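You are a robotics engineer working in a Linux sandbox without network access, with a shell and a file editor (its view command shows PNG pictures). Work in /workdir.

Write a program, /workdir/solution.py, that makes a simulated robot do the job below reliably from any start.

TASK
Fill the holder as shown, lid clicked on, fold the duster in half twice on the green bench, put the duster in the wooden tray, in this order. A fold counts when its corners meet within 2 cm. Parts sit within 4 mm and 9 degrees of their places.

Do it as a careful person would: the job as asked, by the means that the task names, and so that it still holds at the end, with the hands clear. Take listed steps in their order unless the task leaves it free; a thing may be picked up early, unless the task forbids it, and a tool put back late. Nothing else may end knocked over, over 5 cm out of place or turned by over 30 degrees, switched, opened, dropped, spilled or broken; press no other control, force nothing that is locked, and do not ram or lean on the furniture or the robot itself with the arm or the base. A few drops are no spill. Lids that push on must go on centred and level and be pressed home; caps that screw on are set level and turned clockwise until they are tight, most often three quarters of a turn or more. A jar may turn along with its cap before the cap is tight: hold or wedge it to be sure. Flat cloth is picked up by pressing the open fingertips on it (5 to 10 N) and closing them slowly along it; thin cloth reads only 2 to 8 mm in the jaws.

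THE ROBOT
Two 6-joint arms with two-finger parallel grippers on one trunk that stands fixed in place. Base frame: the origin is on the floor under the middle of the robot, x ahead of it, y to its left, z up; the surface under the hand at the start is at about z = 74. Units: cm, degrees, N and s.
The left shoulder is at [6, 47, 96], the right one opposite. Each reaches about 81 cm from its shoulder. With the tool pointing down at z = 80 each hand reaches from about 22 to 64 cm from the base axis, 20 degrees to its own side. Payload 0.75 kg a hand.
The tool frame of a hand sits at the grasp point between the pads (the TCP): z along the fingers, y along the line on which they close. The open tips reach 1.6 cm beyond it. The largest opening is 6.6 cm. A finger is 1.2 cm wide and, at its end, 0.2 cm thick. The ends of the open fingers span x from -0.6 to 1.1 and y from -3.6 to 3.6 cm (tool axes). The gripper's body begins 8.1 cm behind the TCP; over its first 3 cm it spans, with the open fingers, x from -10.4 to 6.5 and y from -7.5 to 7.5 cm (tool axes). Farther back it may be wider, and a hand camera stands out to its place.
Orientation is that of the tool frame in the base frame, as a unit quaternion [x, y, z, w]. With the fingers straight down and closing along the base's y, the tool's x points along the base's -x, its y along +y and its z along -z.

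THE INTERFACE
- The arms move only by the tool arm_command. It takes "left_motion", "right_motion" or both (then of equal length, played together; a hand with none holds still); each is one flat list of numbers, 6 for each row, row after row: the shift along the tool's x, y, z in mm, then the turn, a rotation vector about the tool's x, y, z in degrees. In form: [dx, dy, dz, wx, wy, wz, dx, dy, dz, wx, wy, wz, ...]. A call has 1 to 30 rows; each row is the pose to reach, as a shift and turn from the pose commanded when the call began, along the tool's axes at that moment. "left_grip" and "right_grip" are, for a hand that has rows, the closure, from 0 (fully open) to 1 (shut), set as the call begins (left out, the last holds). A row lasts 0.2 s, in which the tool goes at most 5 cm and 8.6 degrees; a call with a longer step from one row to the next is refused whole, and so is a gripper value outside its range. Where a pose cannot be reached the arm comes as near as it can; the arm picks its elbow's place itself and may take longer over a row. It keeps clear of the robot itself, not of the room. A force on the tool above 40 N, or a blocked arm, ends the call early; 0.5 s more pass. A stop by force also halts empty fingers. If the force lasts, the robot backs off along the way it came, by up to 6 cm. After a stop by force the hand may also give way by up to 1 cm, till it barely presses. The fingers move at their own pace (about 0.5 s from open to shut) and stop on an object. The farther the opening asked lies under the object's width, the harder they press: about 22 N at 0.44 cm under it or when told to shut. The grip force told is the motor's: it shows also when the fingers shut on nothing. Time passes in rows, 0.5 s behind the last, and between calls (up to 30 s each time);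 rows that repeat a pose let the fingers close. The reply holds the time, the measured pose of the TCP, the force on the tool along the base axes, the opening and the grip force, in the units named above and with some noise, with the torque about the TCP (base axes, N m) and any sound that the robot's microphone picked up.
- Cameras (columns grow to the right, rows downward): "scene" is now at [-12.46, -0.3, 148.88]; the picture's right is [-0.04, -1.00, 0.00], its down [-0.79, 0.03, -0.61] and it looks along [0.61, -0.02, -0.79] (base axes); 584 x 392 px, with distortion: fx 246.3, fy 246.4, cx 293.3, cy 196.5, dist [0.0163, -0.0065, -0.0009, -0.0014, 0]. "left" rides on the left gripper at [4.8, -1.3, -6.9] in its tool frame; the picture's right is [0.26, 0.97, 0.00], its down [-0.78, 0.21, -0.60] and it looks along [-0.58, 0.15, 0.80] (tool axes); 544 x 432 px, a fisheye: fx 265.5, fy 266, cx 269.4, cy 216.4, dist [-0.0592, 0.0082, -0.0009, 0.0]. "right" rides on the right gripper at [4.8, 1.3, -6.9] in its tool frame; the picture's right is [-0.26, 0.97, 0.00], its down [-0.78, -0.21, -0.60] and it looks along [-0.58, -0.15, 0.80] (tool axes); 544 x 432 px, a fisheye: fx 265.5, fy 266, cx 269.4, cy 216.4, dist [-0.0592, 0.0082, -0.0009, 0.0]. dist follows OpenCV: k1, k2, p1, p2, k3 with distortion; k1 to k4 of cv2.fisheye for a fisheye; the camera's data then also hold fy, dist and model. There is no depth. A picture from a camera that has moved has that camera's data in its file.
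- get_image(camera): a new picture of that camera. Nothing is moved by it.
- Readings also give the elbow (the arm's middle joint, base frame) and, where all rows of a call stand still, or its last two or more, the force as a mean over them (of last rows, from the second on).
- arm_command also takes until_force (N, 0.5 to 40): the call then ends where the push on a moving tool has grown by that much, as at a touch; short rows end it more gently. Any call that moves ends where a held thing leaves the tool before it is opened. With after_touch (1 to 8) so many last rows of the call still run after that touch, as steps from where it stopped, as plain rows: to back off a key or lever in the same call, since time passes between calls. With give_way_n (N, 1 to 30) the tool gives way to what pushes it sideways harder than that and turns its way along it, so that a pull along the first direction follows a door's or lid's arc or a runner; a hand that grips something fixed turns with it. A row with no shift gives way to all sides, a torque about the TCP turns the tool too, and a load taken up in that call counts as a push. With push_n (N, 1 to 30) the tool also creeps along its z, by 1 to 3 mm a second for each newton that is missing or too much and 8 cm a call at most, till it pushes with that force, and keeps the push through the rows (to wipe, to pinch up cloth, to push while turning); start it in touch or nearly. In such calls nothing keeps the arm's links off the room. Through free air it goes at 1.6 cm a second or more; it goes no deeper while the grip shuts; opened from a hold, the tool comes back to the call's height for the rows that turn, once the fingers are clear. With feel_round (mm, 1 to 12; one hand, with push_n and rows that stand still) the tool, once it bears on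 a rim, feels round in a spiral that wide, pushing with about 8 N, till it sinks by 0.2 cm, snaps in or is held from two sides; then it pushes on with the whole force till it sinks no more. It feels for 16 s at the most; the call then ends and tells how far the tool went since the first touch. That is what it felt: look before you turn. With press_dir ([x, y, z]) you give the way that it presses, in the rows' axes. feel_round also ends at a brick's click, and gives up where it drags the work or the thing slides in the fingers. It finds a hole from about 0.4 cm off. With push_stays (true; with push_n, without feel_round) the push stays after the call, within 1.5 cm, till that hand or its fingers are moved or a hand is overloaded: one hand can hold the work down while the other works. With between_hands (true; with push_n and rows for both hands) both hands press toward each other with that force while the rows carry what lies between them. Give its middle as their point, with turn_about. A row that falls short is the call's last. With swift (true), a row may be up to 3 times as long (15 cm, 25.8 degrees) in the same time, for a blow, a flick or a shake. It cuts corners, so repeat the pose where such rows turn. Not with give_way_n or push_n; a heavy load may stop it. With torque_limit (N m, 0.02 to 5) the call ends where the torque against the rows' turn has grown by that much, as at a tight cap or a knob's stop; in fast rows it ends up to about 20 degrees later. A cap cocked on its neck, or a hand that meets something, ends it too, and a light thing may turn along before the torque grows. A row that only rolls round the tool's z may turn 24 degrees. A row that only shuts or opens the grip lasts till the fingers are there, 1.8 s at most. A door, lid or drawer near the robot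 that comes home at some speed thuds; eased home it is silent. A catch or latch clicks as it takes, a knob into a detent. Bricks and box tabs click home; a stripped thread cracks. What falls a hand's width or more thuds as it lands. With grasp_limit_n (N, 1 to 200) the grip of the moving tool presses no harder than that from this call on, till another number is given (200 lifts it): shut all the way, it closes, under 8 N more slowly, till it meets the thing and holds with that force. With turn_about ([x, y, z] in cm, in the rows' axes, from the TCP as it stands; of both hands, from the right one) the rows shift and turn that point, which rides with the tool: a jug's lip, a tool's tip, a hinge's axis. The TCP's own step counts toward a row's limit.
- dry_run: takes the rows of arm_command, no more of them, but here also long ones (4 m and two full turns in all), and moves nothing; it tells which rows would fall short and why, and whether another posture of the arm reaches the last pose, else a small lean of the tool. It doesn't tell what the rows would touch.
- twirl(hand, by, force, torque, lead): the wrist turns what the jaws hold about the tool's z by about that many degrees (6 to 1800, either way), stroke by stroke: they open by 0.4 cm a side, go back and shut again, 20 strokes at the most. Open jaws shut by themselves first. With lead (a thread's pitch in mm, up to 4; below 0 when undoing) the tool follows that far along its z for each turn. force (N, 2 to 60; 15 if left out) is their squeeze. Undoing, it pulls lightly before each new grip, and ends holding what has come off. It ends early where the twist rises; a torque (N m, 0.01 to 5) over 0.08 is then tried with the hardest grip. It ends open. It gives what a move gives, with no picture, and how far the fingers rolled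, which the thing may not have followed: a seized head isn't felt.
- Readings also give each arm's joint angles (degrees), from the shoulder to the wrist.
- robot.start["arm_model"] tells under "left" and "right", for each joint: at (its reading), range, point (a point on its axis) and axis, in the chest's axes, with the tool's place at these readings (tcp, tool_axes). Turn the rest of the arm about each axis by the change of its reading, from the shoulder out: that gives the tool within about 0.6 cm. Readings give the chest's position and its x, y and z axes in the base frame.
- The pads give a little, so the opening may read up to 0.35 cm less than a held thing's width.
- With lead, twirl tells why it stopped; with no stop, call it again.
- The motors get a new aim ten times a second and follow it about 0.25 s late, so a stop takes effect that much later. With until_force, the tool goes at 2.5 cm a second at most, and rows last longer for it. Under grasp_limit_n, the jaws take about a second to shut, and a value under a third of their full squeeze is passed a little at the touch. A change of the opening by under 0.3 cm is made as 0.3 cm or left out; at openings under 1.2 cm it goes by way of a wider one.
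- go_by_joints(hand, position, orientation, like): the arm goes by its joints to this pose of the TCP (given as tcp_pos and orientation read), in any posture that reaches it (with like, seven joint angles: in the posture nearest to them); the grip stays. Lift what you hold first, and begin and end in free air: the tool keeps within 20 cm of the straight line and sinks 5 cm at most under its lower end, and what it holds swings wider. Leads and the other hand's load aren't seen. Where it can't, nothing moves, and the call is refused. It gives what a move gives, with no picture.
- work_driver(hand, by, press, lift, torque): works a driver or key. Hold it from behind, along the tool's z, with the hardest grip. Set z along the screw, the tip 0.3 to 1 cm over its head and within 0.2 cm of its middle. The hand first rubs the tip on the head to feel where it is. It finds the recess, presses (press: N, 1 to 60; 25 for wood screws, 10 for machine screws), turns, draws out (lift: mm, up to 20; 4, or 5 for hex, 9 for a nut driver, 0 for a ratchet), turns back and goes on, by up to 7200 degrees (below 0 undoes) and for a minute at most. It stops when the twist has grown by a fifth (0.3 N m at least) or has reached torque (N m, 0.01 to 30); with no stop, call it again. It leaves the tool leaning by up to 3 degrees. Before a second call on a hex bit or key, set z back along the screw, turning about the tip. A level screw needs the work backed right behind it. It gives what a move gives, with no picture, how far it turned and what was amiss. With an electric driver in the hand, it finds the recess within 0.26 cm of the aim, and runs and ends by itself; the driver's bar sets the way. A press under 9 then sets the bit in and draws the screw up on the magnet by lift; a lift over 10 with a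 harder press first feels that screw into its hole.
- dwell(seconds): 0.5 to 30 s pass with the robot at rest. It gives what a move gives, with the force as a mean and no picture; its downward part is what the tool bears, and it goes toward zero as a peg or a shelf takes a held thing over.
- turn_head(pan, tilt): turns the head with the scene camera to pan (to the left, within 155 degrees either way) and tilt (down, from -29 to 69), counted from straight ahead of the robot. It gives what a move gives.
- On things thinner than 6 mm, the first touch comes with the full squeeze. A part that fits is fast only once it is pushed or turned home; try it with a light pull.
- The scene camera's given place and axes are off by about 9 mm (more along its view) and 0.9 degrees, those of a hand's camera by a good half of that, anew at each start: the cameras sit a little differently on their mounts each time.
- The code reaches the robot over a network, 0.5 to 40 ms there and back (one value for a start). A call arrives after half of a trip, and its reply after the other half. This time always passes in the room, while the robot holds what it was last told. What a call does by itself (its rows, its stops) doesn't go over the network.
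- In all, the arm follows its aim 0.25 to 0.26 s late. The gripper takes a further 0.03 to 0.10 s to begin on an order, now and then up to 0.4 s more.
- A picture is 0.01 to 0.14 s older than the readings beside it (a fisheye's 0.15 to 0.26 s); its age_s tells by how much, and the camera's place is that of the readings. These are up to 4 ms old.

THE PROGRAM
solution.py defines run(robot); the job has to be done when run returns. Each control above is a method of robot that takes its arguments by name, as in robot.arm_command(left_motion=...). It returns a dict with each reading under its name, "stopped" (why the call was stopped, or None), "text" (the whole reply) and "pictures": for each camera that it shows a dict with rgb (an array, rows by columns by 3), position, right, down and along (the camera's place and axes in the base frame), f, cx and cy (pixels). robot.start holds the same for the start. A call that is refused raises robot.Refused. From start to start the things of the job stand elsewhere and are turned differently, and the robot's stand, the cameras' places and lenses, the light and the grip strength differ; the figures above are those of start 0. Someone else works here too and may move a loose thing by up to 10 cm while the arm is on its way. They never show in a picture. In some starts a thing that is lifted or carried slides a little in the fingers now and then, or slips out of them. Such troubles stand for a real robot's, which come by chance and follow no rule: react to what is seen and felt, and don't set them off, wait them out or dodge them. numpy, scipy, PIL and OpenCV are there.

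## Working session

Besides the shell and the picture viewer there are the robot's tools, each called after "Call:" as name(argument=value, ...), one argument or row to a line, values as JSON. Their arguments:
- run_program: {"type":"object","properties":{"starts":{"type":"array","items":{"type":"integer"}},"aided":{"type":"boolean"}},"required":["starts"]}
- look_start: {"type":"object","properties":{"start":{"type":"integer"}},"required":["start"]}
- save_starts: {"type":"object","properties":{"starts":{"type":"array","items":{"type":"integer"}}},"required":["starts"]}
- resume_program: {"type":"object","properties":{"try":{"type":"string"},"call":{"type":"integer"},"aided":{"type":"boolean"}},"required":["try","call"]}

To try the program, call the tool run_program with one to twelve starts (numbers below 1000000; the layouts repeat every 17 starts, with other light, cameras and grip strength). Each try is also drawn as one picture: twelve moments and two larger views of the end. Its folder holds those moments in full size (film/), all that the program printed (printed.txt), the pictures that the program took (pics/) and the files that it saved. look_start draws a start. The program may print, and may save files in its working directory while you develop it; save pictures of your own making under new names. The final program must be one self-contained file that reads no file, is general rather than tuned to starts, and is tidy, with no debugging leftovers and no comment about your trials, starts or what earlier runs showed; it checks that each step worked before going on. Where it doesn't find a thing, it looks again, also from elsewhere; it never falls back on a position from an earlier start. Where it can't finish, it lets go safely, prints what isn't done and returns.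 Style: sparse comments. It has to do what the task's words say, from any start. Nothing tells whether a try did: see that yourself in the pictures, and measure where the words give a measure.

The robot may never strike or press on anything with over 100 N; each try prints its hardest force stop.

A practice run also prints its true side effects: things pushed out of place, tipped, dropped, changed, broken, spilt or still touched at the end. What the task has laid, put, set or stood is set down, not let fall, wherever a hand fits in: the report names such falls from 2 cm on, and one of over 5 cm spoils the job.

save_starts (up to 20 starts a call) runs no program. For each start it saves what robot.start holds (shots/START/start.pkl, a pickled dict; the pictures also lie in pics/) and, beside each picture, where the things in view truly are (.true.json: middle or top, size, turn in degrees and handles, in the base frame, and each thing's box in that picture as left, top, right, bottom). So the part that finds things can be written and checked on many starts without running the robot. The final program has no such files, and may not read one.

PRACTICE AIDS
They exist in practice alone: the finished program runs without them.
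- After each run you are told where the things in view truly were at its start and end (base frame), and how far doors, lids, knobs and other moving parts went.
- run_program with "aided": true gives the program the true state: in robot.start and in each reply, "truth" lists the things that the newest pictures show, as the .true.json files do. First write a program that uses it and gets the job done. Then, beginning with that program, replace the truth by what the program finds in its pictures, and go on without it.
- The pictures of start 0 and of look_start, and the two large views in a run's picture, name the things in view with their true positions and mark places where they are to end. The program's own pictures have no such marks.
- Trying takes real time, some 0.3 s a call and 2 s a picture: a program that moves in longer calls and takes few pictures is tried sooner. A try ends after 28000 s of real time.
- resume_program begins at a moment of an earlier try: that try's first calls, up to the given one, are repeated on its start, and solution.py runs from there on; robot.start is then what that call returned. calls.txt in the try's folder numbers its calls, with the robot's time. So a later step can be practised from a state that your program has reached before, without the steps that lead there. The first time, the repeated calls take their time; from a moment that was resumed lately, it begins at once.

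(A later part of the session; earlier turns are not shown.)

```bash
cd /workdir; cat src/core.py; cat src/cloth.py
```

```text
"""Fills the polish holder, folds the duster twice and lays it in the tray (cm, degrees, N)."""
import itertools
from contextlib import suppress

import cv2
import numpy as np
from scipy.spatial import cKDTree
from scipy.spatial.transform import Rotation

BENCH = 74.0
AHEAD, LEFT, UP = np.eye(3)
OPEN = 6.6
TIP = 1.65


class Trouble(Exception):
    """A step that could not be done."""


class Setback(Trouble):
    """A step that went wrong and is worth another try."""


class NoWay(Setback):
    """A move that the arm can't make; nothing has been moved."""


# ---------------------------------------------------------------- geometry

def turn(vector):
    return cv2.Rodrigues(np.radians(np.asarray(vector, float)))[0]


def turn_of(matrix):
    return Rotation.from_matrix(matrix).as_rotvec(degrees=True)


def unit(v):
    v = np.asarray(v, float)
    return v / (np.linalg.norm(v, axis=-1, keepdims=True) + 1e-12)


def heading(v):
    return float(np.degrees(np.arctan2(v[1], v[0])))


def wrap(angle, period=360.0):
    return (angle + period / 2) % period - period / 2


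class Pose:
    def __init__(self, p=(0, 0, 0), R=None):
        self.p = np.array(p, float)
        self.R = np.eye(3) if R is None else np.array(R, float)

    def __matmul__(self, other):
        return Pose(self(other.p), self.R @ other.R)

    def __call__(self, points):
        return np.asarray(points, float) @ self.R.T + self.p

    def inverse(self):
        return Pose(-self.R.T @ self.p, self.R.T)

    def shifted(self, shift):
        return Pose(self.p + shift, self.R)

    def at_height(self, z):
        return Pose([self.p[0], self.p[1], z], self.R)

    def nudged(self, x):
        return Pose(self.p + x[:3], turn(x[3:6]) @ self.R)

    def toward(self, other, share):
        spin = turn_of(other.R @ self.R.T)
        return Pose(self.p + share * (other.p - self.p), turn(share * spin) @ self.R)

    def gap(self, other):
        return np.linalg.norm(other.p - self.p), np.linalg.norm(turn_of(other.R @ self.R.T))


def standing(x, y, yaw=0.0, z=BENCH):
    return Pose([x, y, z], turn([0, 0, yaw]))


def downward(yaw=0.0, lean=0.0):
    """Tool axes with the fingers down, the camera facing yaw and the tips swung that way by lean."""
    return turn([0, 0, yaw]) @ turn([0, -lean, 0]) @ np.diag([-1.0, 1.0, -1.0])


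def line(a, b, step=3.0):
    far, spin = a.gap(b)
    n = int(max(1, np.ceil(far / step), np.ceil(spin / 5.5)))
    return [a.toward(b, (i + 1) / n) for i in range(n)]


# ---------------------------------------------------------------- arms

JOINTS = [0, 1, 3, 4, 5, 6]
DEAD_BAND = np.array([0.27, 0.63, 0.38, 0.04, 0.04, 0.28])
SAG = np.array([0.0, -0.27, 0.0, 0.0, 0.0, 0.0])


class Arm:
    """Kinematics of one arm, with the joint and camera offsets that calibration finds."""

    def __init__(self, start, side):
        model = start["arm_model"][side]
        chest = Pose(start["chest position"], np.array(start["chest axes"]).T)
        self.side = side
        self.zero = np.array(model["at"])[JOINTS]
        self.limits = np.array(model["range"])[JOINTS]
        self.points = chest(np.array(model["point"])[JOINTS])
        self.axes = unit(np.array(model["axis"])[JOINTS] @ chest.R.T)
        tool_axes = Rotation.from_matrix(np.array(model["tool_axes"]).T).as_matrix()
        self.tool = chest @ Pose(model["tcp"], tool_axes)
        self.shoulder = self.points[1]
        self.wrist = self.tool.inverse()(self.points[4])
        self.span = np.linalg.norm(np.diff(self.points[[1, 2, 4]], axis=0), axis=1).sum()
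        self.offsets = np.zeros(6)
        self.lag = np.zeros(6)
        self.read(start)
        self.mount = self.forward(self.q).inverse() @ camera_pose(start["pictures"][side])
        self.eye = self.mount

    def read(self, reply):
        side = self.side
        told = Pose(reply[side + "_tcp_pos"], Rotation.from_quat(reply[side + "_orientation"]).as_matrix())
        self.q = self.solve(told, np.array(reply[side + "_joint angles"])[JOINTS])[0]
        self.width = reply[side + "_width"]
        self.force = np.array(reply.get(side + "_mean force", reply[side + "_wrist_force"]))

    def chain(self, q):
        frame, axes, points = Pose(), [], []
        for axis, point, angle in zip(self.axes, self.points, q - self.zero):
            axes.append(frame.R @ axis)
            points.append(frame(point))
            R = turn(axis * angle)
            frame = frame @ Pose(point - R @ point, R)
        return frame @ self.tool, np.array(axes), np.array(points)

    def forward(self, q):
        return self.chain(q)[0]

    def solve(self, goal, q):
        q = np.array(q, float)
        for _ in range(40):
            pose, axes, points = self.chain(q)
            J = np.c_[np.cross(axes, pose.p - points), 10 * axes].T
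            error = np.r_[goal.p - pose.p, 10 * np.radians(turn_of(goal.R @ pose.R.T))]
            if np.abs(error).max() < 2e-3:
                return q, True
            step = np.degrees(np.linalg.solve(J.T @ J + 0.02 * np.eye(6), J.T @ error))
            q += step * min(1.0, 20.0 / np.abs(step).max())
        return q, False

    @property
    def pose(self):
        return self.forward(self.q + self.offsets)

    def posture(self, pose, seed=None, easy=False):
        """Joint readings that put the tool at pose, or None; easy leaves room for corrections."""
        if not self.spans([pose], 0.0):
            return None
        if seed is None:
            waist = heading(pose.p - self.shoulder) - heading(self.tool.p - self.shoulder)
            seed = np.array([self.zero[0] + waist * self.axes[0][2], 25, 85, 0, 70, 0.0])
            seed[5] = wrap(turn_of(self.forward(seed).R.T @ pose.R)[2] * (self.axes[5] @ self.tool.R[:, 2]))
        q, found = self.solve(pose, seed + self.offsets)
        q = q - self.offsets
        spare = np.array([8, 4, 8, 12, 12, 12]) if easy else 1.5
        inside = (q > self.limits[:, 0] + spare).all() and (q < self.limits[:, 1] - spare).all()
        return q if found and inside and q[2] > (26 if easy else 9) and q[4] > (18 if easy else 8) else None

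    def spans(self, poses, spare=0.75):
        return all(np.linalg.norm(pose(self.wrist) - self.shoulder) < self.span - spare for pose in poses)

    def keeps_to(self, poses):
        """Whether the arm can go through the poses without changing its posture."""
        q = None
        for pose in poses:
            q = self.posture(pose, q)
            if q is None or np.abs(q - self.limits.mean(1))[-1] > np.ptp(self.limits[-1]) / 2 - 10:
                return False
        return True

    def joint_path(self, poses, q=None):
        path, q = [], self.q if q is None else q
        for pose in poses:
            q = self.posture(pose, q)
            if q is None:
                raise NoWay(f"the {self.side} hand can't reach {pose.p.round(1)}")
            path.append(q)
        return path

    def rows(self, path, settle):
        """Rows that lead each joint by its dead band, so that the tool itself follows the path."""
        last, lead, aims = self.q, np.zeros(6), []
        for q in path:
            lead = np.where(np.abs(q - last) > 0.02, np.sign(q - last) * DEAD_BAND, lead)
            aims.append(q + lead)
            last = q
        if settle:
            aims += [aims[-1], aims[-1], last]
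        return self.aiming(aims)

    def aiming(self, aims):
        base = self.forward(self.q + self.lag + SAG).inverse()
        steps = [base @ self.forward(aim + SAG) for aim in aims]
        self.aim = aims[-1]
        return [float(v) for s in steps for v in np.r_[10 * s.p, turn_of(s.R)]]


def camera_pose(picture):
    axes = np.array([picture["right"], picture["down"], picture["along"]]).T
    return Pose(picture["position"], Rotation.from_matrix(axes).as_matrix())


class Rig:
    def __init__(self, robot):
        self.robot = robot
        self.left, self.right = Arm(robot.start, "left"), Arm(robot.start, "right")
        self.arms = (self.left, self.right)
        self.heard = ""

    def call(self, control, **arguments):
        try:
            reply = getattr(self.robot, control)(**arguments)
        except self.robot.Refused as refusal:
            raise Trouble(f"{control} was refused: {refusal}")
        for arm in self.arms:
            arm.read(reply)
        self.heard += str(reply.get("heard") or "")
        return reply

    def play(self, paths, settle=True, pressing=False, **options):
        """Runs joint paths of equal length; pressing keeps what the arms fell short as their lag."""
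        count = len(next(iter(paths.values())))
        for first in range(0, count, 26):
            final = first + 26 >= count
            motions = {arm.side + "_motion": arm.rows(path[first:first + 26], settle and final)
                       for arm, path in paths.items()}
            before = {arm: arm.q for arm in paths}
            reply = self.call("arm_command", **motions, **options)
            for arm, path in paths.items():
                if reply["stopped"]:
                    arm.lag = np.clip(arm.q - before[arm], -DEAD_BAND, DEAD_BAND)
                elif pressing or not (settle and final):
                    arm.lag = arm.aim - arm.q
                else:
                    arm.lag = np.clip(0.4 * (arm.aim - arm.q), -0.2, 0.2)
            if reply["stopped"]:
                break
        return reply

    def aim(self, arm, aims):
        """Gives the motors these angles as they are, to press with."""
        reply = self.call("arm_command", **{arm.side + "_motion": arm.aiming(aims)})
        arm.lag = np.zeros(6) if reply["stopped"] else arm.aim - arm.q
        return reply

    def follow(self, arm, poses, step=3.0, **options):
        path, last = [], arm.pose
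        for pose in poses:
            path += line(last, pose, step)
            last = pose
        return self.play({arm: arm.joint_path(path)}, **options)

    def together(self, goals, step=1.5, **options):
        """Moves the hands through their lists of poses in step with each other."""
        paths = {arm: [arm.pose] for arm in goals}
        for poses in zip(*goals.values()):
            n = max(len(line(path[-1], pose, step)) for path, pose in zip(paths.values(), poses))
            for path, pose in zip(paths.values(), poses):
                path += [path[-1].toward(pose, (i + 1) / n) for i in range(n)]
        return self.play({arm: arm.joint_path(path[1:]) for arm, path in paths.items()}, **options)

    def go(self, arm, *poses, within=None, **options):
        before = arm.force
        reply = self.follow(arm, poses, **options)
        for _ in range(4 if within else 0):
            far, spin = arm.pose.gap(poses[-1])
            if reply["stopped"] or far + spin / 8 < within or np.linalg.norm(arm.force - before) > 8:
                break
            reply = self.follow(arm, poses[-1:])
        return reply

    def grip(self, arms, width, **options):
        for arm in [arms] if isinstance(arms, Arm) else arms:
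            options.update({arm.side + "_motion": [0.0] * 6, arm.side + "_grip": float(np.clip(1 - width / OPEN, 0, 1))})
        return self.call("arm_command", **options)

    def push(self, arm, force, rows, **options):
        """Bears straight down with that force while the rows stand still."""
        down = [float(v) for v in -UP @ arm.pose.R]
        reply = self.call("arm_command", **{arm.side + "_motion": [0.0] * 6 * rows}, push_n=force, press_dir=down, **options)
        arm.lag = np.zeros(6)
        return reply


# ---------------------------------------------------------------- the duster

FINGERTIP = np.array([0.3, 0.0, TIP])
HEEL = np.array([0.78, 0.0, TIP])
STIFFNESS = 700.0
YELLOWNESS = np.float32([-0.6, 1, 0])


class Outline:
    """The duster's border as one view shows it, taken as lying at the height z."""

    def __init__(self, view, others, z=BENCH + 0.15):
        spacing = 0.125 if view.arm else 0.25
        xs, ys = np.arange(12, 90, spacing), np.arange(-76, 42, spacing)
        grid = np.dstack([*np.meshgrid(xs, ys), np.full((len(ys), len(xs)), z)])
        pixels = view.project(grid)
        seen = sample(view.free & (1 - covered(view, others)), pixels, cv2.INTER_NEAREST)
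        yellow = seen * sample(view.tones @ YELLOWNESS, pixels)
        sure = (yellow > 0.27) & (sample(view.likeness("yellow"), pixels) > 0.5)
        mask = (yellow > 0.15) | (yellow > 0.07) & (sample(view.likeness("sheen"), pixels) > 0.5)
        mask = cv2.morphologyEx(mask.astype(np.uint8), cv2.MORPH_OPEN, np.ones((3, 3), np.uint8))
        count, labels = cv2.connectedComponents(mask)
        votes = np.bincount(labels[sure & (mask > 0)], minlength=count)
        if votes.max() * spacing ** 2 < 15:
            raise Setback("the duster is not to be seen")
        mask = (votes > (0.05 if view.arm else 0.99) * votes.max())[labels].astype(np.uint8)
        contours = cv2.findContours(mask, cv2.RETR_EXTERNAL, cv2.CHAIN_APPROX_NONE)[0]
        columns, rows = np.vstack(contours)[:, 0].T
        self.points = grid[rows, columns] * (1, 1, 0) + BENCH * UP
        self.clear = cv2.erode(seen, np.ones((7, 7), np.uint8))[rows, columns] > 0
        self.area = sum(cv2.contourArea(contour) for contour in contours) * spacing ** 2
        centre, _, angle = cv2.minAreaRect(self.points[:, :2].astype(np.float32))
        local = standing(*centre, wrap(angle, 90)).inverse()(self.points)
        # Near left, near right, far right, far left.
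        self.corners = self.points[[np.argmax(local @ (x, y, 0)) for x, y in ((-1, 1), (-1, -1), (1, -1), (1, 1))]]

    def box(self):
        """The corners, squared up along the far edge; that is a fold line, and straight."""
        a, b = self.corners[2:]
        frame = standing(*(a + b)[:2] / 2, heading(b - a) - 90)
        xs, ys, _ = frame.inverse()(self.points).T
        near = (np.abs(xs) < 2) & (np.abs(ys) < 0.35 * np.linalg.norm(b - a))
        frame = frame @ Pose(R=turn([0, 0, -np.degrees(np.polyfit(ys[near], xs[near], 1)[0])]))
        xs, ys, _ = frame.inverse()(self.corners).T
        return frame(np.c_[(xs + xs[[1, 0, 3, 2]]) / 2, (ys + ys[::-1]) / 2, np.zeros(4)])

    def lies_within(self, other):
        """Whether all that shows of the duster lies inside the other outline."""
        hull = cv2.convexHull(other.points[:, :2].astype(np.float32))
        return np.mean([cv2.pointPolygonTest(hull, (x, y), True) < -1.0 for x, y, _ in self.points[::3]]) < 0.03

    def crossing(self, origin, way, width=1.5):
        """Where a ray from a point inside leaves the border for good; None where that is hidden."""
        rays = self.points - origin
        along = rays @ way
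        near = (np.abs(np.cross(rays, way)[:, 2]) < width) & (along > 0)
        if near.any():
            near &= self.clear & (along > along[near].max() - 1.5)
        return origin + way * np.median(along[near]) if near.sum() > 3 else None


def layer_edges(view, frame, places):
    """How far along the frame's x the lower and the upper layer begin, at these places along its y."""
    step = 0.05
    xs, ys = np.arange(-1.5, 3.5, step), np.arange(-4, 4.01, 0.1)
    pixels = view.project(frame(np.dstack([*np.meshgrid(xs, ys), np.full((len(ys), len(xs)), 0.1)])))
    yellow = sample(view.tones @ YELLOWNESS, pixels)
    lower = xs[np.argmax(yellow > 0.5 * np.median(yellow[:, -20:]), 1)]
    lower = np.polyval(np.polyfit(ys, lower, 4), ys)
    # The upper layer's edge shows as a thin dark line.
    light = np.log(sample(view.lens["rgb"][..., :2].astype(np.float32).sum(2), pixels) + 20)
    dark = np.minimum(np.roll(light, 4, 1), np.roll(light, -4, 1)) - light
    dark[(xs < lower[:, None] + 0.3) | (xs > xs[-5])] = 0
    lines = [x + slope * ys for x in xs[20:-15] for slope in np.arange(-0.14, 0.15, 0.02)]
    scores = [dark[np.arange(len(ys)), np.clip(np.searchsorted(xs, line), 0, len(xs) - 1)].mean() for line in lines]
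    upper = lines[np.argmax(scores)] if max(scores) > 0.022 else lower
    return np.interp(places, ys, lower), np.interp(places, ys, upper)


def bench_edge(view):
    """How far ahead the bench begins."""
    xs, ys = np.arange(12, 45, 0.25), np.arange(-20, 16)
    green = sample(view.likeness("green yellow"), view.project(np.dstack([*np.meshgrid(xs, ys), np.full((len(ys), len(xs)), BENCH)])))
    return xs[np.argmax(np.cumsum((0.5 - green).mean(0)))]


def fingertips(spot, R):
    return Pose(spot - R @ FINGERTIP, R)
```

```bash
cd /workdir; cat src/cell.py src/fill.py
```

```text
# ---------------------------------------------------------------- the bench and what stands on it

HEADROOM = 89.5


def lattice(xs, ys, zs, spacing=1.1):
    axes = [np.linspace(low, high, 1 + int(np.ceil((high - low) / spacing))) for low, high in (xs, ys)]
    return np.array(np.meshgrid(*axes, zs)).reshape(3, -1).T


def hand_points(width):
    """Points over the gripper, its camera and the wrist, in the tool frame."""
    levels = [row[2] for row in FINGER][::-1]
    xs, ys = (np.array([row[i] for row in FINGER])[::-1] for i in (0, 1))
    finger = np.array([[x, y + width / 2, z] for z in np.arange(TIP, -6.6, -0.68)
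                       for x in np.linspace(*(np.interp(z, levels, column) for column in xs.T), 4)
                       for y in (np.interp(z, levels, column) for column in ys.T)])
    rail, lens = lattice((-1.8, 1.9), (-7.7, 7.7), [-7.1, -9.9]), lattice((4, 6.5), (-3, 3), [-6.6])
    bracket, box = lattice((-3.6, -2.5), (-2.6, 2.6), [-8.1]), lattice((-10.8, -5), (-2.7, 2.7), [-9.3])
    return np.vstack([finger, finger * (1, -1, 1), rail, lens, bracket, box, lattice((-11.5, 4), (-3, 3), [-12, -18], 3)])


def lying(part, spot, yaw):
    """The part on its side over spot, its top toward yaw."""
    R = turn([0, 0, yaw]) @ turn([0, 90, 0])
    return Pose(spot + part.radius * UP - part.height / 2 * R[:, 2], R)


def is_lying(pose):
    return pose.R[2, 2] < 0.7


class Cell:
    """What the robot knows of the bench, and the moves that keep clear of it."""

    def __init__(self, robot):
        self.robot = robot
        self.rig = Rig(robot)
        self.holder, self.tray, self.leaflet = Holder(), Tray(), Leaflet()
        self.parts = make_parts()
        self.seated = []
        self.survey = None

    def bodies(self, *without):
        return [body for body in (self.holder, self.tray, self.leaflet, *self.parts)
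                if body.pose is not None and body not in without]

    def clutter(self):
        return self.bodies(self.holder, self.tray, self.leaflet)

    def look(self, arm=None):
        camera = arm.side if arm else "scene"
        view = View(self.robot.get_image(camera=camera)["pictures"][camera], arm)
        if self.survey and not arm:
            view.pose = self.survey.head_pose(view)
        return view

    def clearance(self, poses, points, *without):
        spots = np.concatenate([pose(points) for pose in poses])
        gaps = [body.depth_outside(body.pose.inverse()(spots)).min() for body in self.bodies(*without)]
        trunk = np.maximum(spots[:, 0] - 18, spots[:, 2] - 83.5).min()
        return min([trunk] + gaps)

    def leg(self, arm, q, goal, points, load, floor):
        """A joint path from q up, across and down, at the lowest height over floor that clears everything."""
        start = arm.forward(q + arm.offsets)
        for height in np.arange(max(floor, min(start.p[2], goal.p[2])), 108, 1.0):
            up, over = (pose.at_height(max(height, pose.p[2])) for pose in (start, goal))
            first, last = arm.posture(up, q) if height > start.p[2] else q, arm.posture(over)
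            if first is None or last is None:
                continue
            poses = [arm.forward(first + (last - first) * s + arm.offsets) for s in np.linspace(0, 1, 33)]
            far, spin = 32 * np.max([a.gap(b) for a, b in zip(poses, poses[1:])], 0)
            n = int(np.ceil(max(far / 3.5, spin / 6.5, np.abs(last - first).max() / 6, 1)))
            low = min(pose(points)[:, 2].min() for pose in poses)
            if low > max(BENCH + 1.2, floor - 3.5) and self.clearance(poses, points, load) > 1.3:
                rise = arm.joint_path(line(start, up), q) if height > start.p[2] + 0.3 else []
                fall = arm.joint_path(line(over, goal), last) if height > goal.p[2] + 0.3 else []
                return rise + [first + (last - first) * i / n for i in range(n + 1)] + fall

    def route(self, arm, goal, load, floor):
        """The direct way to goal, else one by a place nearer to the shoulder, where the arm can rise higher."""
        points = hand_points(arm.width)
        if load:
            points = np.r_[points, load.held(load.solid())]
        path = self.leg(arm, arm.q, goal, points, load, floor)
        for end, yaw in [(end, yaw) for yaw in (0, 35, -35, 70, -70) for end in (goal, arm.pose)]:
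            if path:
                return path
            via = end.shifted(11 * turn([0, 0, yaw]) @ unit((arm.shoulder - end.p) * (1, 1, 0)))
            if arm.posture(via) is not None and self.clearance(line(via.at_height(100), via, 1.5), points, load) > 1.3:
                first = self.leg(arm, arm.q, via, points, load, floor)
                second = first and self.leg(arm, first[-1], goal, points, load, floor)
                path = second and first + second
        raise NoWay(f"the {arm.side} hand has no clear way to {goal.p.round(1)}")

    def travel(self, arm, goal, load=None, floor=HEADROOM, **options):
        return self.rig.play({arm: self.route(arm, goal, load, floor)}, **options)

    def vantage(self, arm, spot, yaw=0.0, lean=0.0):
        """Moves to the nearest free pose to the one given, and takes a picture there."""
        back = unit((arm.shoulder - spot) * (1, 1, 0))
        for retreat in (0, 2, -2, 4, -4, 6, -6, 9, -9, 12, 16, 20):
            pose = Pose(spot + retreat * back, downward(yaw, lean))
            if arm.spans([pose], 1.5) and arm.posture(pose) is not None and self.clearance([pose], hand_points(OPEN)) > 2.5:
                with suppress(NoWay):
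                    self.travel(arm, pose)
                    break
        return self.look(arm)

    def park(self, *arms):
        for arm in arms:
            self.travel(arm, Pose([30, 1.1 * arm.shoulder[1], 102], downward()))

    # ------------------------------------------------------------ first looks

    def find_fixture(self, body, view, xs, ys, yaws):
        others = self.bodies(body)
        score, pose = search(body, [view], xs, ys, [turn([0, 0, yaw]) for yaw in yaws], others=others)
        pose = search_near(body, [view], pose, 1.5, 0.5, range(-6, 7, 2), others)[1]
        fits = [Fit(body, [view], pose, [2, 2, 1.5, 1, 1, 5], reaches) for reaches in ((8, 6, 4, 3, 2, 1.5), (4, 3, 2, 1.5))]
        fit = max(fits, key=lambda fit: fit.support)
        print(body.name, round(score, 2), round(fit.support, 2), fit.pose.p)
        if score > 0.1 and fit.support > 0.5:
            body.pose = standing(*view.on_plane(fit.pose.p, BENCH)[:2], heading(fit.pose.R[:, 0]))

    def take_stock(self):
        rig = self.rig
        unsure = [arm for arm in rig.arms if not find_eye(View(self.robot.start["pictures"][arm.side], arm))]
        self.park(*rig.arms)
        for arm in unsure:
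            find_eye(self.look(arm))
        self.survey = Survey(rig.arms)
        for pan, tilt in ((0, 48), (15, 42), (-15, 55)):
            rig.call("turn_head", pan=pan, tilt=tilt)
            view = self.look()
            if self.holder.pose is None:
                self.find_fixture(self.holder, view, np.arange(30, 76), np.arange(-5, 66), range(-40, 41, 10))
            if self.tray.pose is None:
                self.find_fixture(self.tray, view, np.arange(28, 76, 1.5), np.arange(-72, 10, 1.5), range(-45, 45, 9))
            if self.leaflet.pose is None:
                self.find_fixture(self.leaflet, view, np.arange(45, 105, 1.5), np.arange(-10, 70, 2), range(-36, 37, 6))
            for landmark in self.bodies(self.leaflet):
                self.survey.sight(view, landmark)
            if self.holder.pose and self.tray.pose:
                return view
        raise Trouble("the holder or the tray is not to be seen")

    def calibrate(self, arm, own, other):
        """Learns the arm's errors from looks at its own landmark and at the other arm's."""
        views, seen = [], 0
        for landmark, stations in (own, other):
            for x, y, z, yaw, lean in stations:
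                views.append(self.vantage(arm, landmark.pose.p + (x, y, z), yaw, lean))
                if self.survey.sight(views[-1], landmark, rough=seen < 3):
                    seen += 1
                    self.survey.solve()
            if seen < 3:
                raise Trouble(f"the {arm.side} hand's camera can't make out the {landmark.name}")
        print(arm.side, seen, arm.offsets, self.survey.sizes.round(1))
        for view in views:
            view.refresh()
        return views

    # ------------------------------------------------------------ loose parts

    def refine(self, part, views, guess, settled=True):
        """How well the views bear out the part near guess, and its pose there (None if they don't)."""
        others = self.bodies(part, self.leaflet)
        fallen = is_lying(guess)
        spread = [0.5, 0.5, 0.2, 0.4, 0.4, 4 if fallen or part.symmetry else 0.01]
        if fallen and not settled:
            spread[2:5] = 0.6, 6, 6
        yaws = (-8, -4, 0, 4, 8) if fallen and not settled else (0,)
        score, pose = search_near(part, views, guess, 0.6, 0.15, yaws, [o for o in others if o in self.parts])
        yaws = range(-45, 45, 15) if part.symmetry and not (fallen or settled) else (0,)
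        starts = [guess] + [spun(part, pose, yaw) for yaw in yaws]
        fit = best_fit(Fit(part, views, start, spread, (5, 3, 2, 2), others, part.height / 2 * UP) for start in starts)
        print("  refine", part.name, score, fit.support, fit.expected, fit.pose.p, fit.pose.R[:, 2] if fallen else heading(fit.pose.R[:, 0]))
        return score + fit.support, fit.pose if score > 0 and fit.support > 0.4 and score + fit.support > 0.8 else None

    def locate(self, part, views):
        """Looks for the part on the bench and on the holder, standing or else lying."""
        part.pose, holder = None, self.holder
        x, y, _ = holder.pose.p
        spots = lattice((max(20, x - 40), x + 20), (y - 38, y + 34), [BENCH], 0.7)
        spots[holder.depth_outside(holder.pose.inverse()(spots + UP)) < 0, 2] += holder.height
        others = self.bodies(holder, self.leaflet)
        for other in others:
            spots = spots[other.depth_outside(other.pose.inverse()(spots + 0.6 * UP)) > 0.6 * part.radius]
        scores = appearance(part, np.eye(3), spots, views)[0]
        found = [(0, None)]
        for _ in range(3):
            if max(merit for merit, _ in found) < 1.25:
                spot = spots[scores.argmax()]
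                scores[np.linalg.norm(spots - spot, axis=1) < 4] = -1
                found.append(self.refine(part, views, Pose(spot), False))
        if max(merit for merit, _ in found) < 1.25 and part.height > part.radius:
            green = np.mean([sample(view.likeness("green"), view.project(spots + part.radius * UP)) for view in views], 0)
            guesses = []
            for pose in (lying(part, 0, yaw) for yaw in range(0, 360, 12)):
                feet = spots[green < 0.6] + pose.p
                scores = appearance(part, pose.R, feet, views, others)[0]
                guesses.append((-scores.max(), Pose(feet[scores.argmax()], pose.R)))
            found += [self.refine(part, views, guess, False) for _, guess in sorted(guesses, key=lambda pair: pair[0])[:3]]
        pose = max(found, key=lambda pair: pair[0] * bool(pair[1]))[1]
        if pose and part.symmetry and is_lying(pose) and part.last_seen is not None:
            # A stick's ends look alike; its foot is the one nearer to where it stood.
            pose = min(pose, spun(part, pose, 180), key=lambda p: np.linalg.norm(p.p - part.last_seen))
        if pose:
            part.pose, part.last_seen = pose, pose.p

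    def missing(self, parts, view):
        """Those of the parts that ought to show in the view, but don't."""
        gone = []
        for part in parts:
            others = [other for other in self.bodies(part) if other in self.parts]
            share = appearance(part, part.pose.R, part.pose.p[None], [view], others)[1][0]
            score = search_near(part, [view], part.pose, 0.6, 0.3, others=others)[0]
            print("    review", part.name, share, score) if share > 0.3 and score < 0.3 else None
            if share > 0.4 and score < 0.0:
                gone.append(part)
        return gone


# ---------------------------------------------------------------- filling the holder

FLOOR = 1.0
LID_SEAT = 3.2
CONTACT = np.array([0.3, 0.0, TIP - 0.4])
# How high above its foot each part is gripped, and the opening that this reads.
GRIPS = {"tin": (3.1, 5.1), "lid": (0.8, 5.6), "bottle": (4.8, 3.5), "brush": (7.3, 2.15),
         "pale stick": (5.4, 1.5), "dark stick": (5.4, 1.5)}
LEANS = [0] + [sign * angle for angle in (12, 22, 30, 38, 45, 52, 60, 70, 90) for sign in (1, -1)]
OVERVIEW = [(-8, 0, 26, 0, -20), (-10, 12, 22, -20, -10), (-20, 0, 20, 0, 0), (-10, -12, 22, 20, -10)]


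def opening(part, releasing=False):
    return min(OPEN, GRIPS[part.name][1] + (0.7 if releasing and part.symmetry else 1.8))


def grasp(part, pose, axes):
    """The tool pose that grips the part at pose, with the tool's axes given in the part's frame."""
    raised = max(0.0, 1.05 - part.radius) if is_lying(pose) else 0.0
    return (pose @ Pose(GRIPS[part.name][0] * UP - axes @ CONTACT, axes)).shifted(raised * UP)


def backed_off(part, tool, share=1.0):
    """The tool drawn back from its grip till it is clear of the part."""
    return tool.shifted(-share * (part.height - GRIPS[part.name][0] + 2.5) * tool.R[:, 2])


def holding(part, pose, rise):
    """The tool pose that holds the part at rise above pose."""
    return pose.shifted(rise * UP) @ part.held.inverse()


class Filler:
    def __init__(self, cell):
        self.cell, self.rig, self.arm = cell, cell.rig, cell.rig.left
        self.tin, self.lid = cell.parts[:2]
        self.loose = list(cell.parts)
        self.views = []

    def seat(self, part, holder, entering=False):
        """The part's place; a stick enters tipped a little, which keeps the fingers off the brush."""
        if part is self.lid:
            return holder @ self.cell.holder.pose.inverse() @ self.tin.pose.shifted(LID_SEAT * UP)
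        x, y, _ = Holder.sockets[part.name]
        return holder @ Pose([x, y, FLOOR], turn([3.0 if entering and part.symmetry else 0, 0, 0]))

    # ------------------------------------------------------------ planning

    def best_axes(self, part, pose, width, lean, liked):
        """The room left and the tool's axes in the part's frame, for the best grip at pose with this lean."""
        points, choices = hand_points(width), [(-9, -9, 0)]
        beneath = self.tin if part is self.lid and self.tin not in self.loose and pose.p[2] > BENCH + 3 else None
        for yaw in range(0, 360, 90 if part.symmetry else 10):
            tool = grasp(part, pose, downward(yaw, lean))
            clear = backed_off(part, tool)
            if abs(tool.R[2, 1]) > (0.25 if part.symmetry else 0.09) or tool.R[2, 2] > -0.3:
                continue
            if all(self.arm.posture(step, easy=True) is not None for step in (tool, tool.shifted(4 * UP), clear.at_height(HEADROOM))):
                way = [tool, tool.shifted(3.5 * UP)] + line(tool, clear, 1.3) + line(clear, clear.at_height(HEADROOM), 2.0)
                room = min(self.cell.clearance(way, points, part, beneath), 4 * (tool(points)[:, 2].min() - BENCH) + 0.3)
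                choices.append((min(room, 1.2) - abs(wrap(heading(tool.R[:, 1]) - 90 - liked)) / 300, room, yaw))
        _, room, yaw = max(choices)
        return room, downward(yaw, lean)

    def plan(self, part, start, goal):
        """The tool's axes for the grip and the part's spin at the goal, leaning no more than need be."""
        best, choice = 0.1, None
        for lean in LEANS:
            room, taking = self.best_axes(part, start, opening(part), lean, 40)
            if room > best:
                spare, leaving = self.best_axes(part, goal, opening(part, True), lean, heading(self.cell.holder.pose.R[:, 1]))
                if min(room, spare + 0.4) > best:
                    best, choice = min(room, spare + 0.4), (taking, Pose(R=leaving @ taking.T))
                    print("  plan", lean, spare, room, heading(-(start.R @ taking)[:, 0]), heading(-leaving[:, 0]))
            if best > 0.55:
                break
        return choice

    def free_spots(self, part):
        """Places on the bare bench, well inside the arm's reach, the roomiest first."""
        spots = lattice((26, 60), self.cell.holder.pose.p[1] + np.array([-20, 25]), [BENCH], 2.0)
        spots = spots[np.abs(np.linalg.norm((spots - self.arm.shoulder)[:, :2], axis=1) - 43) < 9]
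        around = spots[:, None] + 5 * ring(12)[0]
        green = np.max([sample(view.likeness("green"), view.project(around)) for view in self.views], 0).mean(1)
        room = np.min([body.depth_outside(body.pose.inverse()(spots + UP)) for body in self.cell.bodies(part)], 0)
        merit = np.minimum(room, 14) - 30 * (1 - green)
        for _ in range(3):
            if merit.max() > 3:
                spot = spots[merit.argmax()]
                merit[np.linalg.norm(spots - spot, axis=1) < 8] = 0
                yield spot

    def staging(self, part, seat):
        """A pose on the bench that the part can be brought to, and seated from, and the plan to bring it there."""
        spots = list(self.free_spots(part))
        goals = [Pose(spot) for spot in spots]
        if is_lying(part.pose):
            goals += [lying(part, spot, heading(self.arm.shoulder - spot) + yaw) for yaw in (0, 45, -45, 90, -90) for spot in spots]
        for goal in goals:
            plan = self.plan(part, part.pose, goal)
            if plan and (any(self.plan(part, goal, Pose(spot)) for spot in spots) if is_lying(goal) else self.plan(part, goal, seat)):
                return goal, plan
        raise Setback(f"there is no room for the hand at the {part.name}")

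    # ------------------------------------------------------------ seeing

    def find_parts(self, views):
        self.views = views
        for part in self.loose:
            part.pose = None
        for part in self.loose:
            self.cell.locate(part, views)

    def overview(self):
        return [self.cell.vantage(self.arm, self.cell.holder.pose.p + row[:3], *row[3:]) for row in OVERVIEW]

    def holder_in(self, view):
        """Where the holder is as this view has it."""
        cell, known = self.cell, self.cell.holder.pose
        fit = Fit(cell.holder, [view], known, [0.3] * 6, (6, 4, 2.5, 2), cell.bodies(cell.holder, cell.leaflet),
                  known.inverse()(view.pose.p))
        return fit.pose if fit.support > 0.5 else known

    def measure(self, part):
        """Takes a picture, and from it how the part lies in the fingers if that has changed."""
        view = self.cell.look(self.arm)
        known, grip = view.tool @ part.held, part.held.inverse()(CONTACT)
        support = Fit(part, [view], known, [1e-3] * 6, (2,)).support
        if support < 0.75 * part.support:
            spread = [0.3] * 3 + [5] * 3
            fit = best_fit(Fit(part, [view], known, spread, reaches, pivot=grip) for reaches in ((8, 5, 3, 2, 2), (4, 3, 2, 2)))
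            print("    refit", support, fit.support, fit.expected)
            if fit.support > max(support + 0.15, 0.5) or part.support > 1:
                part.held, part.support = view.tool.inverse() @ fit.pose, fit.support
        part.pose = view.tool @ part.held
        print("  measure %.2f" % support, "held", part.held.p, (part.pose.R[:2, 2] * 57.3), DEV(self, part))
        return view

    def sits(self, part, views):
        """Whether the views show the part in its place; if so, that is taken as its pose."""
        cell = self.cell
        seat = self.seat(part, self.holder_in(views[0]) if len(views) == 1 else cell.holder.pose)
        spread = [0.3, 0.3, 0.5, 3, 3, 4 if part.symmetry else 0.01]
        others = cell.bodies(part, cell.leaflet)
        fit = best_fit(Fit(part, views, seat, spread, reaches, others) for reaches in ((8, 5, 3, 2, 2), (3, 2, 2)))
        miss = fit.pose.p - seat.p
        print("  seated", part.name, fit.support, miss, fit.pose.R[:2, 2] * 57.3, DEV(self, part))
        if fit.support < 0.45 or np.abs(miss).max() > 0.6 or fit.pose.R[2, 2] < 0.99:
            return False
        part.pose = self.seat(part, cell.holder.pose).shifted(np.clip(miss, -0.12, 0.12) * (1, 1, 0))
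        return True

    # ------------------------------------------------------------ handling

    def check_hold(self, part, reply=None):
        part.last_seen = (self.arm.pose @ part.held).p
        if abs(self.arm.width - GRIPS[part.name][1]) > 0.35 or reply and reply["stopped"]:
            raise Setback(f"the {part.name} is not held as it should be")

    def let_go(self, part):
        arm = self.arm
        self.rig.grip(arm, max(opening(part, True), min(arm.width + 0.7, OPEN)))
        for goal in (backed_off(part, arm.pose), arm.pose.shifted(6 * UP + 2 * unit(arm.shoulder - arm.pose.p))):
            if arm.posture(goal, arm.q) is not None:
                return self.rig.go(arm, goal, step=1.5)

    def pick(self, part, axes, wary):
        cell, arm, rig = self.cell, self.arm, self.rig
        rig.grip(arm, opening(part))
        cell.travel(arm, backed_off(part, grasp(part, part.pose, axes)).at_height(HEADROOM))
        for share in (0.85, 0.0, 0.0):
            view = cell.look(arm)
            others = [other for other in self.loose if other is not part and other.pose]
            part.pose = cell.refine(part, [view], part.pose)[1]
            if part.pose is None or wary and cell.missing(others, view):
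                raise Setback("the parts no longer stand where they stood")
            goal = backed_off(part, grasp(part, part.pose, axes), share)
            if rig.go(arm, goal, within=0.15, step=1.5, until_force=12)["stopped"]:
                raise Setback(f"the hand met something on its way to the {part.name}")
        rig.grip(arm, 0, grasp_limit_n=20)
        part.held, part.support = arm.pose.inverse() @ part.pose, np.inf
        print("  width", arm.width, "held", part.held.p)
        self.check_hold(part)
        self.check_hold(part, rig.go(arm, arm.pose.shifted(1.5 * UP), step=1.0))
        self.measure(part)

    def lower(self, part, pose):
        """Lowers the part toward pose till it touches, and tells how far above it that is."""
        # The lid is only laid on here; it is pressed home with the fingertips.
        rise = 0.2 if part is self.lid and pose.p[2] > BENCH + 3 else -0.4
        self.rig.go(self.arm, holding(part, pose, rise), step=0.15, until_force=6)
        self.check_hold(part)
        return (self.arm.pose @ part.held).p[2] - pose.p[2]

    def set_down(self, part, pose):
        self.check_hold(part, self.cell.travel(self.arm, holding(part, pose, 2.0), part, 0))
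        self.measure(part)
        self.check_hold(part, self.rig.go(self.arm, holding(part, pose, 1.0), within=0.2))
        self.lower(part, pose)
        self.let_go(part)

    def insert(self, part, spin):
        cell, arm, rig = self.cell, self.arm, self.rig
        depth = self.tin.height - LID_SEAT if part is self.lid else Holder.height - FLOOR

        def see_seat():
            return self.seat(part, self.holder_in(self.measure(part)), True) @ spin

        self.check_hold(part, cell.travel(arm, holding(part, self.seat(part, cell.holder.pose, True) @ spin, depth + 2.0), part, 0))
        for attempt in range(4):
            seat = see_seat()
            for tries in range(8):
                self.check_hold(part, rig.go(arm, holding(part, seat, depth + 0.45)))
                seat = see_seat()
                miss = part.pose.p - seat.p
                print("    off", miss)
                if np.hypot(*miss[:2]) < 0.1 + 0.015 * tries and miss[2] < depth + 0.75:
                    break
            if self.lower(part, seat) > 0.45:
                rig.push(arm, 6, 5, feel_round=4)
                print("  felt", (arm.pose @ part.held).p - seat.p, arm.force)
            if see_seat().p[2] + 0.45 > part.pose.p[2]:
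                return self.let_go(part)
            rig.go(arm, arm.pose.shifted(1.2 * UP))
        raise Setback(f"the {part.name} does not go in")

    def press_lid(self):
        arm, rig = self.arm, self.rig
        R = arm.pose.R
        touch = Pose(self.lid.pose.p + self.lid.height * UP - R @ (CONTACT[0], 0, TIP), R)
        rig.grip(arm, 0)
        rig.go(arm, touch.shifted(1.2 * UP), within=0.2)
        early, rig.heard = rig.heard, ""
        rig.go(arm, touch.shifted(-0.6 * UP), step=0.15, until_force=6)
        for force in (14, 22, 30):
            rig.push(arm, force, 10)
            print("  pushed", force, arm.force, arm.pose.p - touch.p, DEV(self, self.lid))
            if "snap" in rig.heard:
                break
        rig.go(arm, touch.shifted(3.0 * UP), step=1.0)
        if "snap" not in early + rig.heard:
            raise Setback("the lid has not clicked on")

    def install(self, part, wary):
        if part.pose is None:
            raise Setback(f"the {part.name} is not to be seen")
        seat = self.seat(part, self.cell.holder.pose, True)
        plan = None if is_lying(part.pose) else self.plan(part, part.pose, seat)
        if not plan:
            goal, (axes, spin) = self.staging(part, seat)
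            print("  staging", goal.p, goal.R[:, 2])
            self.pick(part, axes, wary)
            self.set_down(part, goal @ spin)
            raise Setback(f"the {part.name} has to be taken anew")
        self.pick(part, plan[0], wary)
        self.rig.heard = ""
        self.insert(part, plan[1])
        if not self.sits(part, [self.cell.look(self.arm)]):
            raise Setback(f"the {part.name} is not in its place")
        if part is self.lid:
            self.press_lid()

    def fill(self, views):
        cell, arm = self.cell, self.arm
        self.find_parts(views)
        setbacks = 0
        while self.loose:
            part = self.loose[0]
            print(part.name, "#", cell.robot.n)
            try:
                self.install(part, setbacks == 0)
                self.loose.remove(part)
                setbacks = 0
            except Setback as setback:
                print("  SETBACK", setback, "#", cell.robot.n, arm.width)
                setbacks += 1
                if setbacks > 7:
                    raise
                if arm.pose.p[2] < HEADROOM - 1:
                    self.let_go(part)
                self.rig.grip(arm, OPEN)
                part.pose = None
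                self.find_parts(self.overview())
        views = self.overview()
        for part in cell.parts:
            self.sits(part, views)
```

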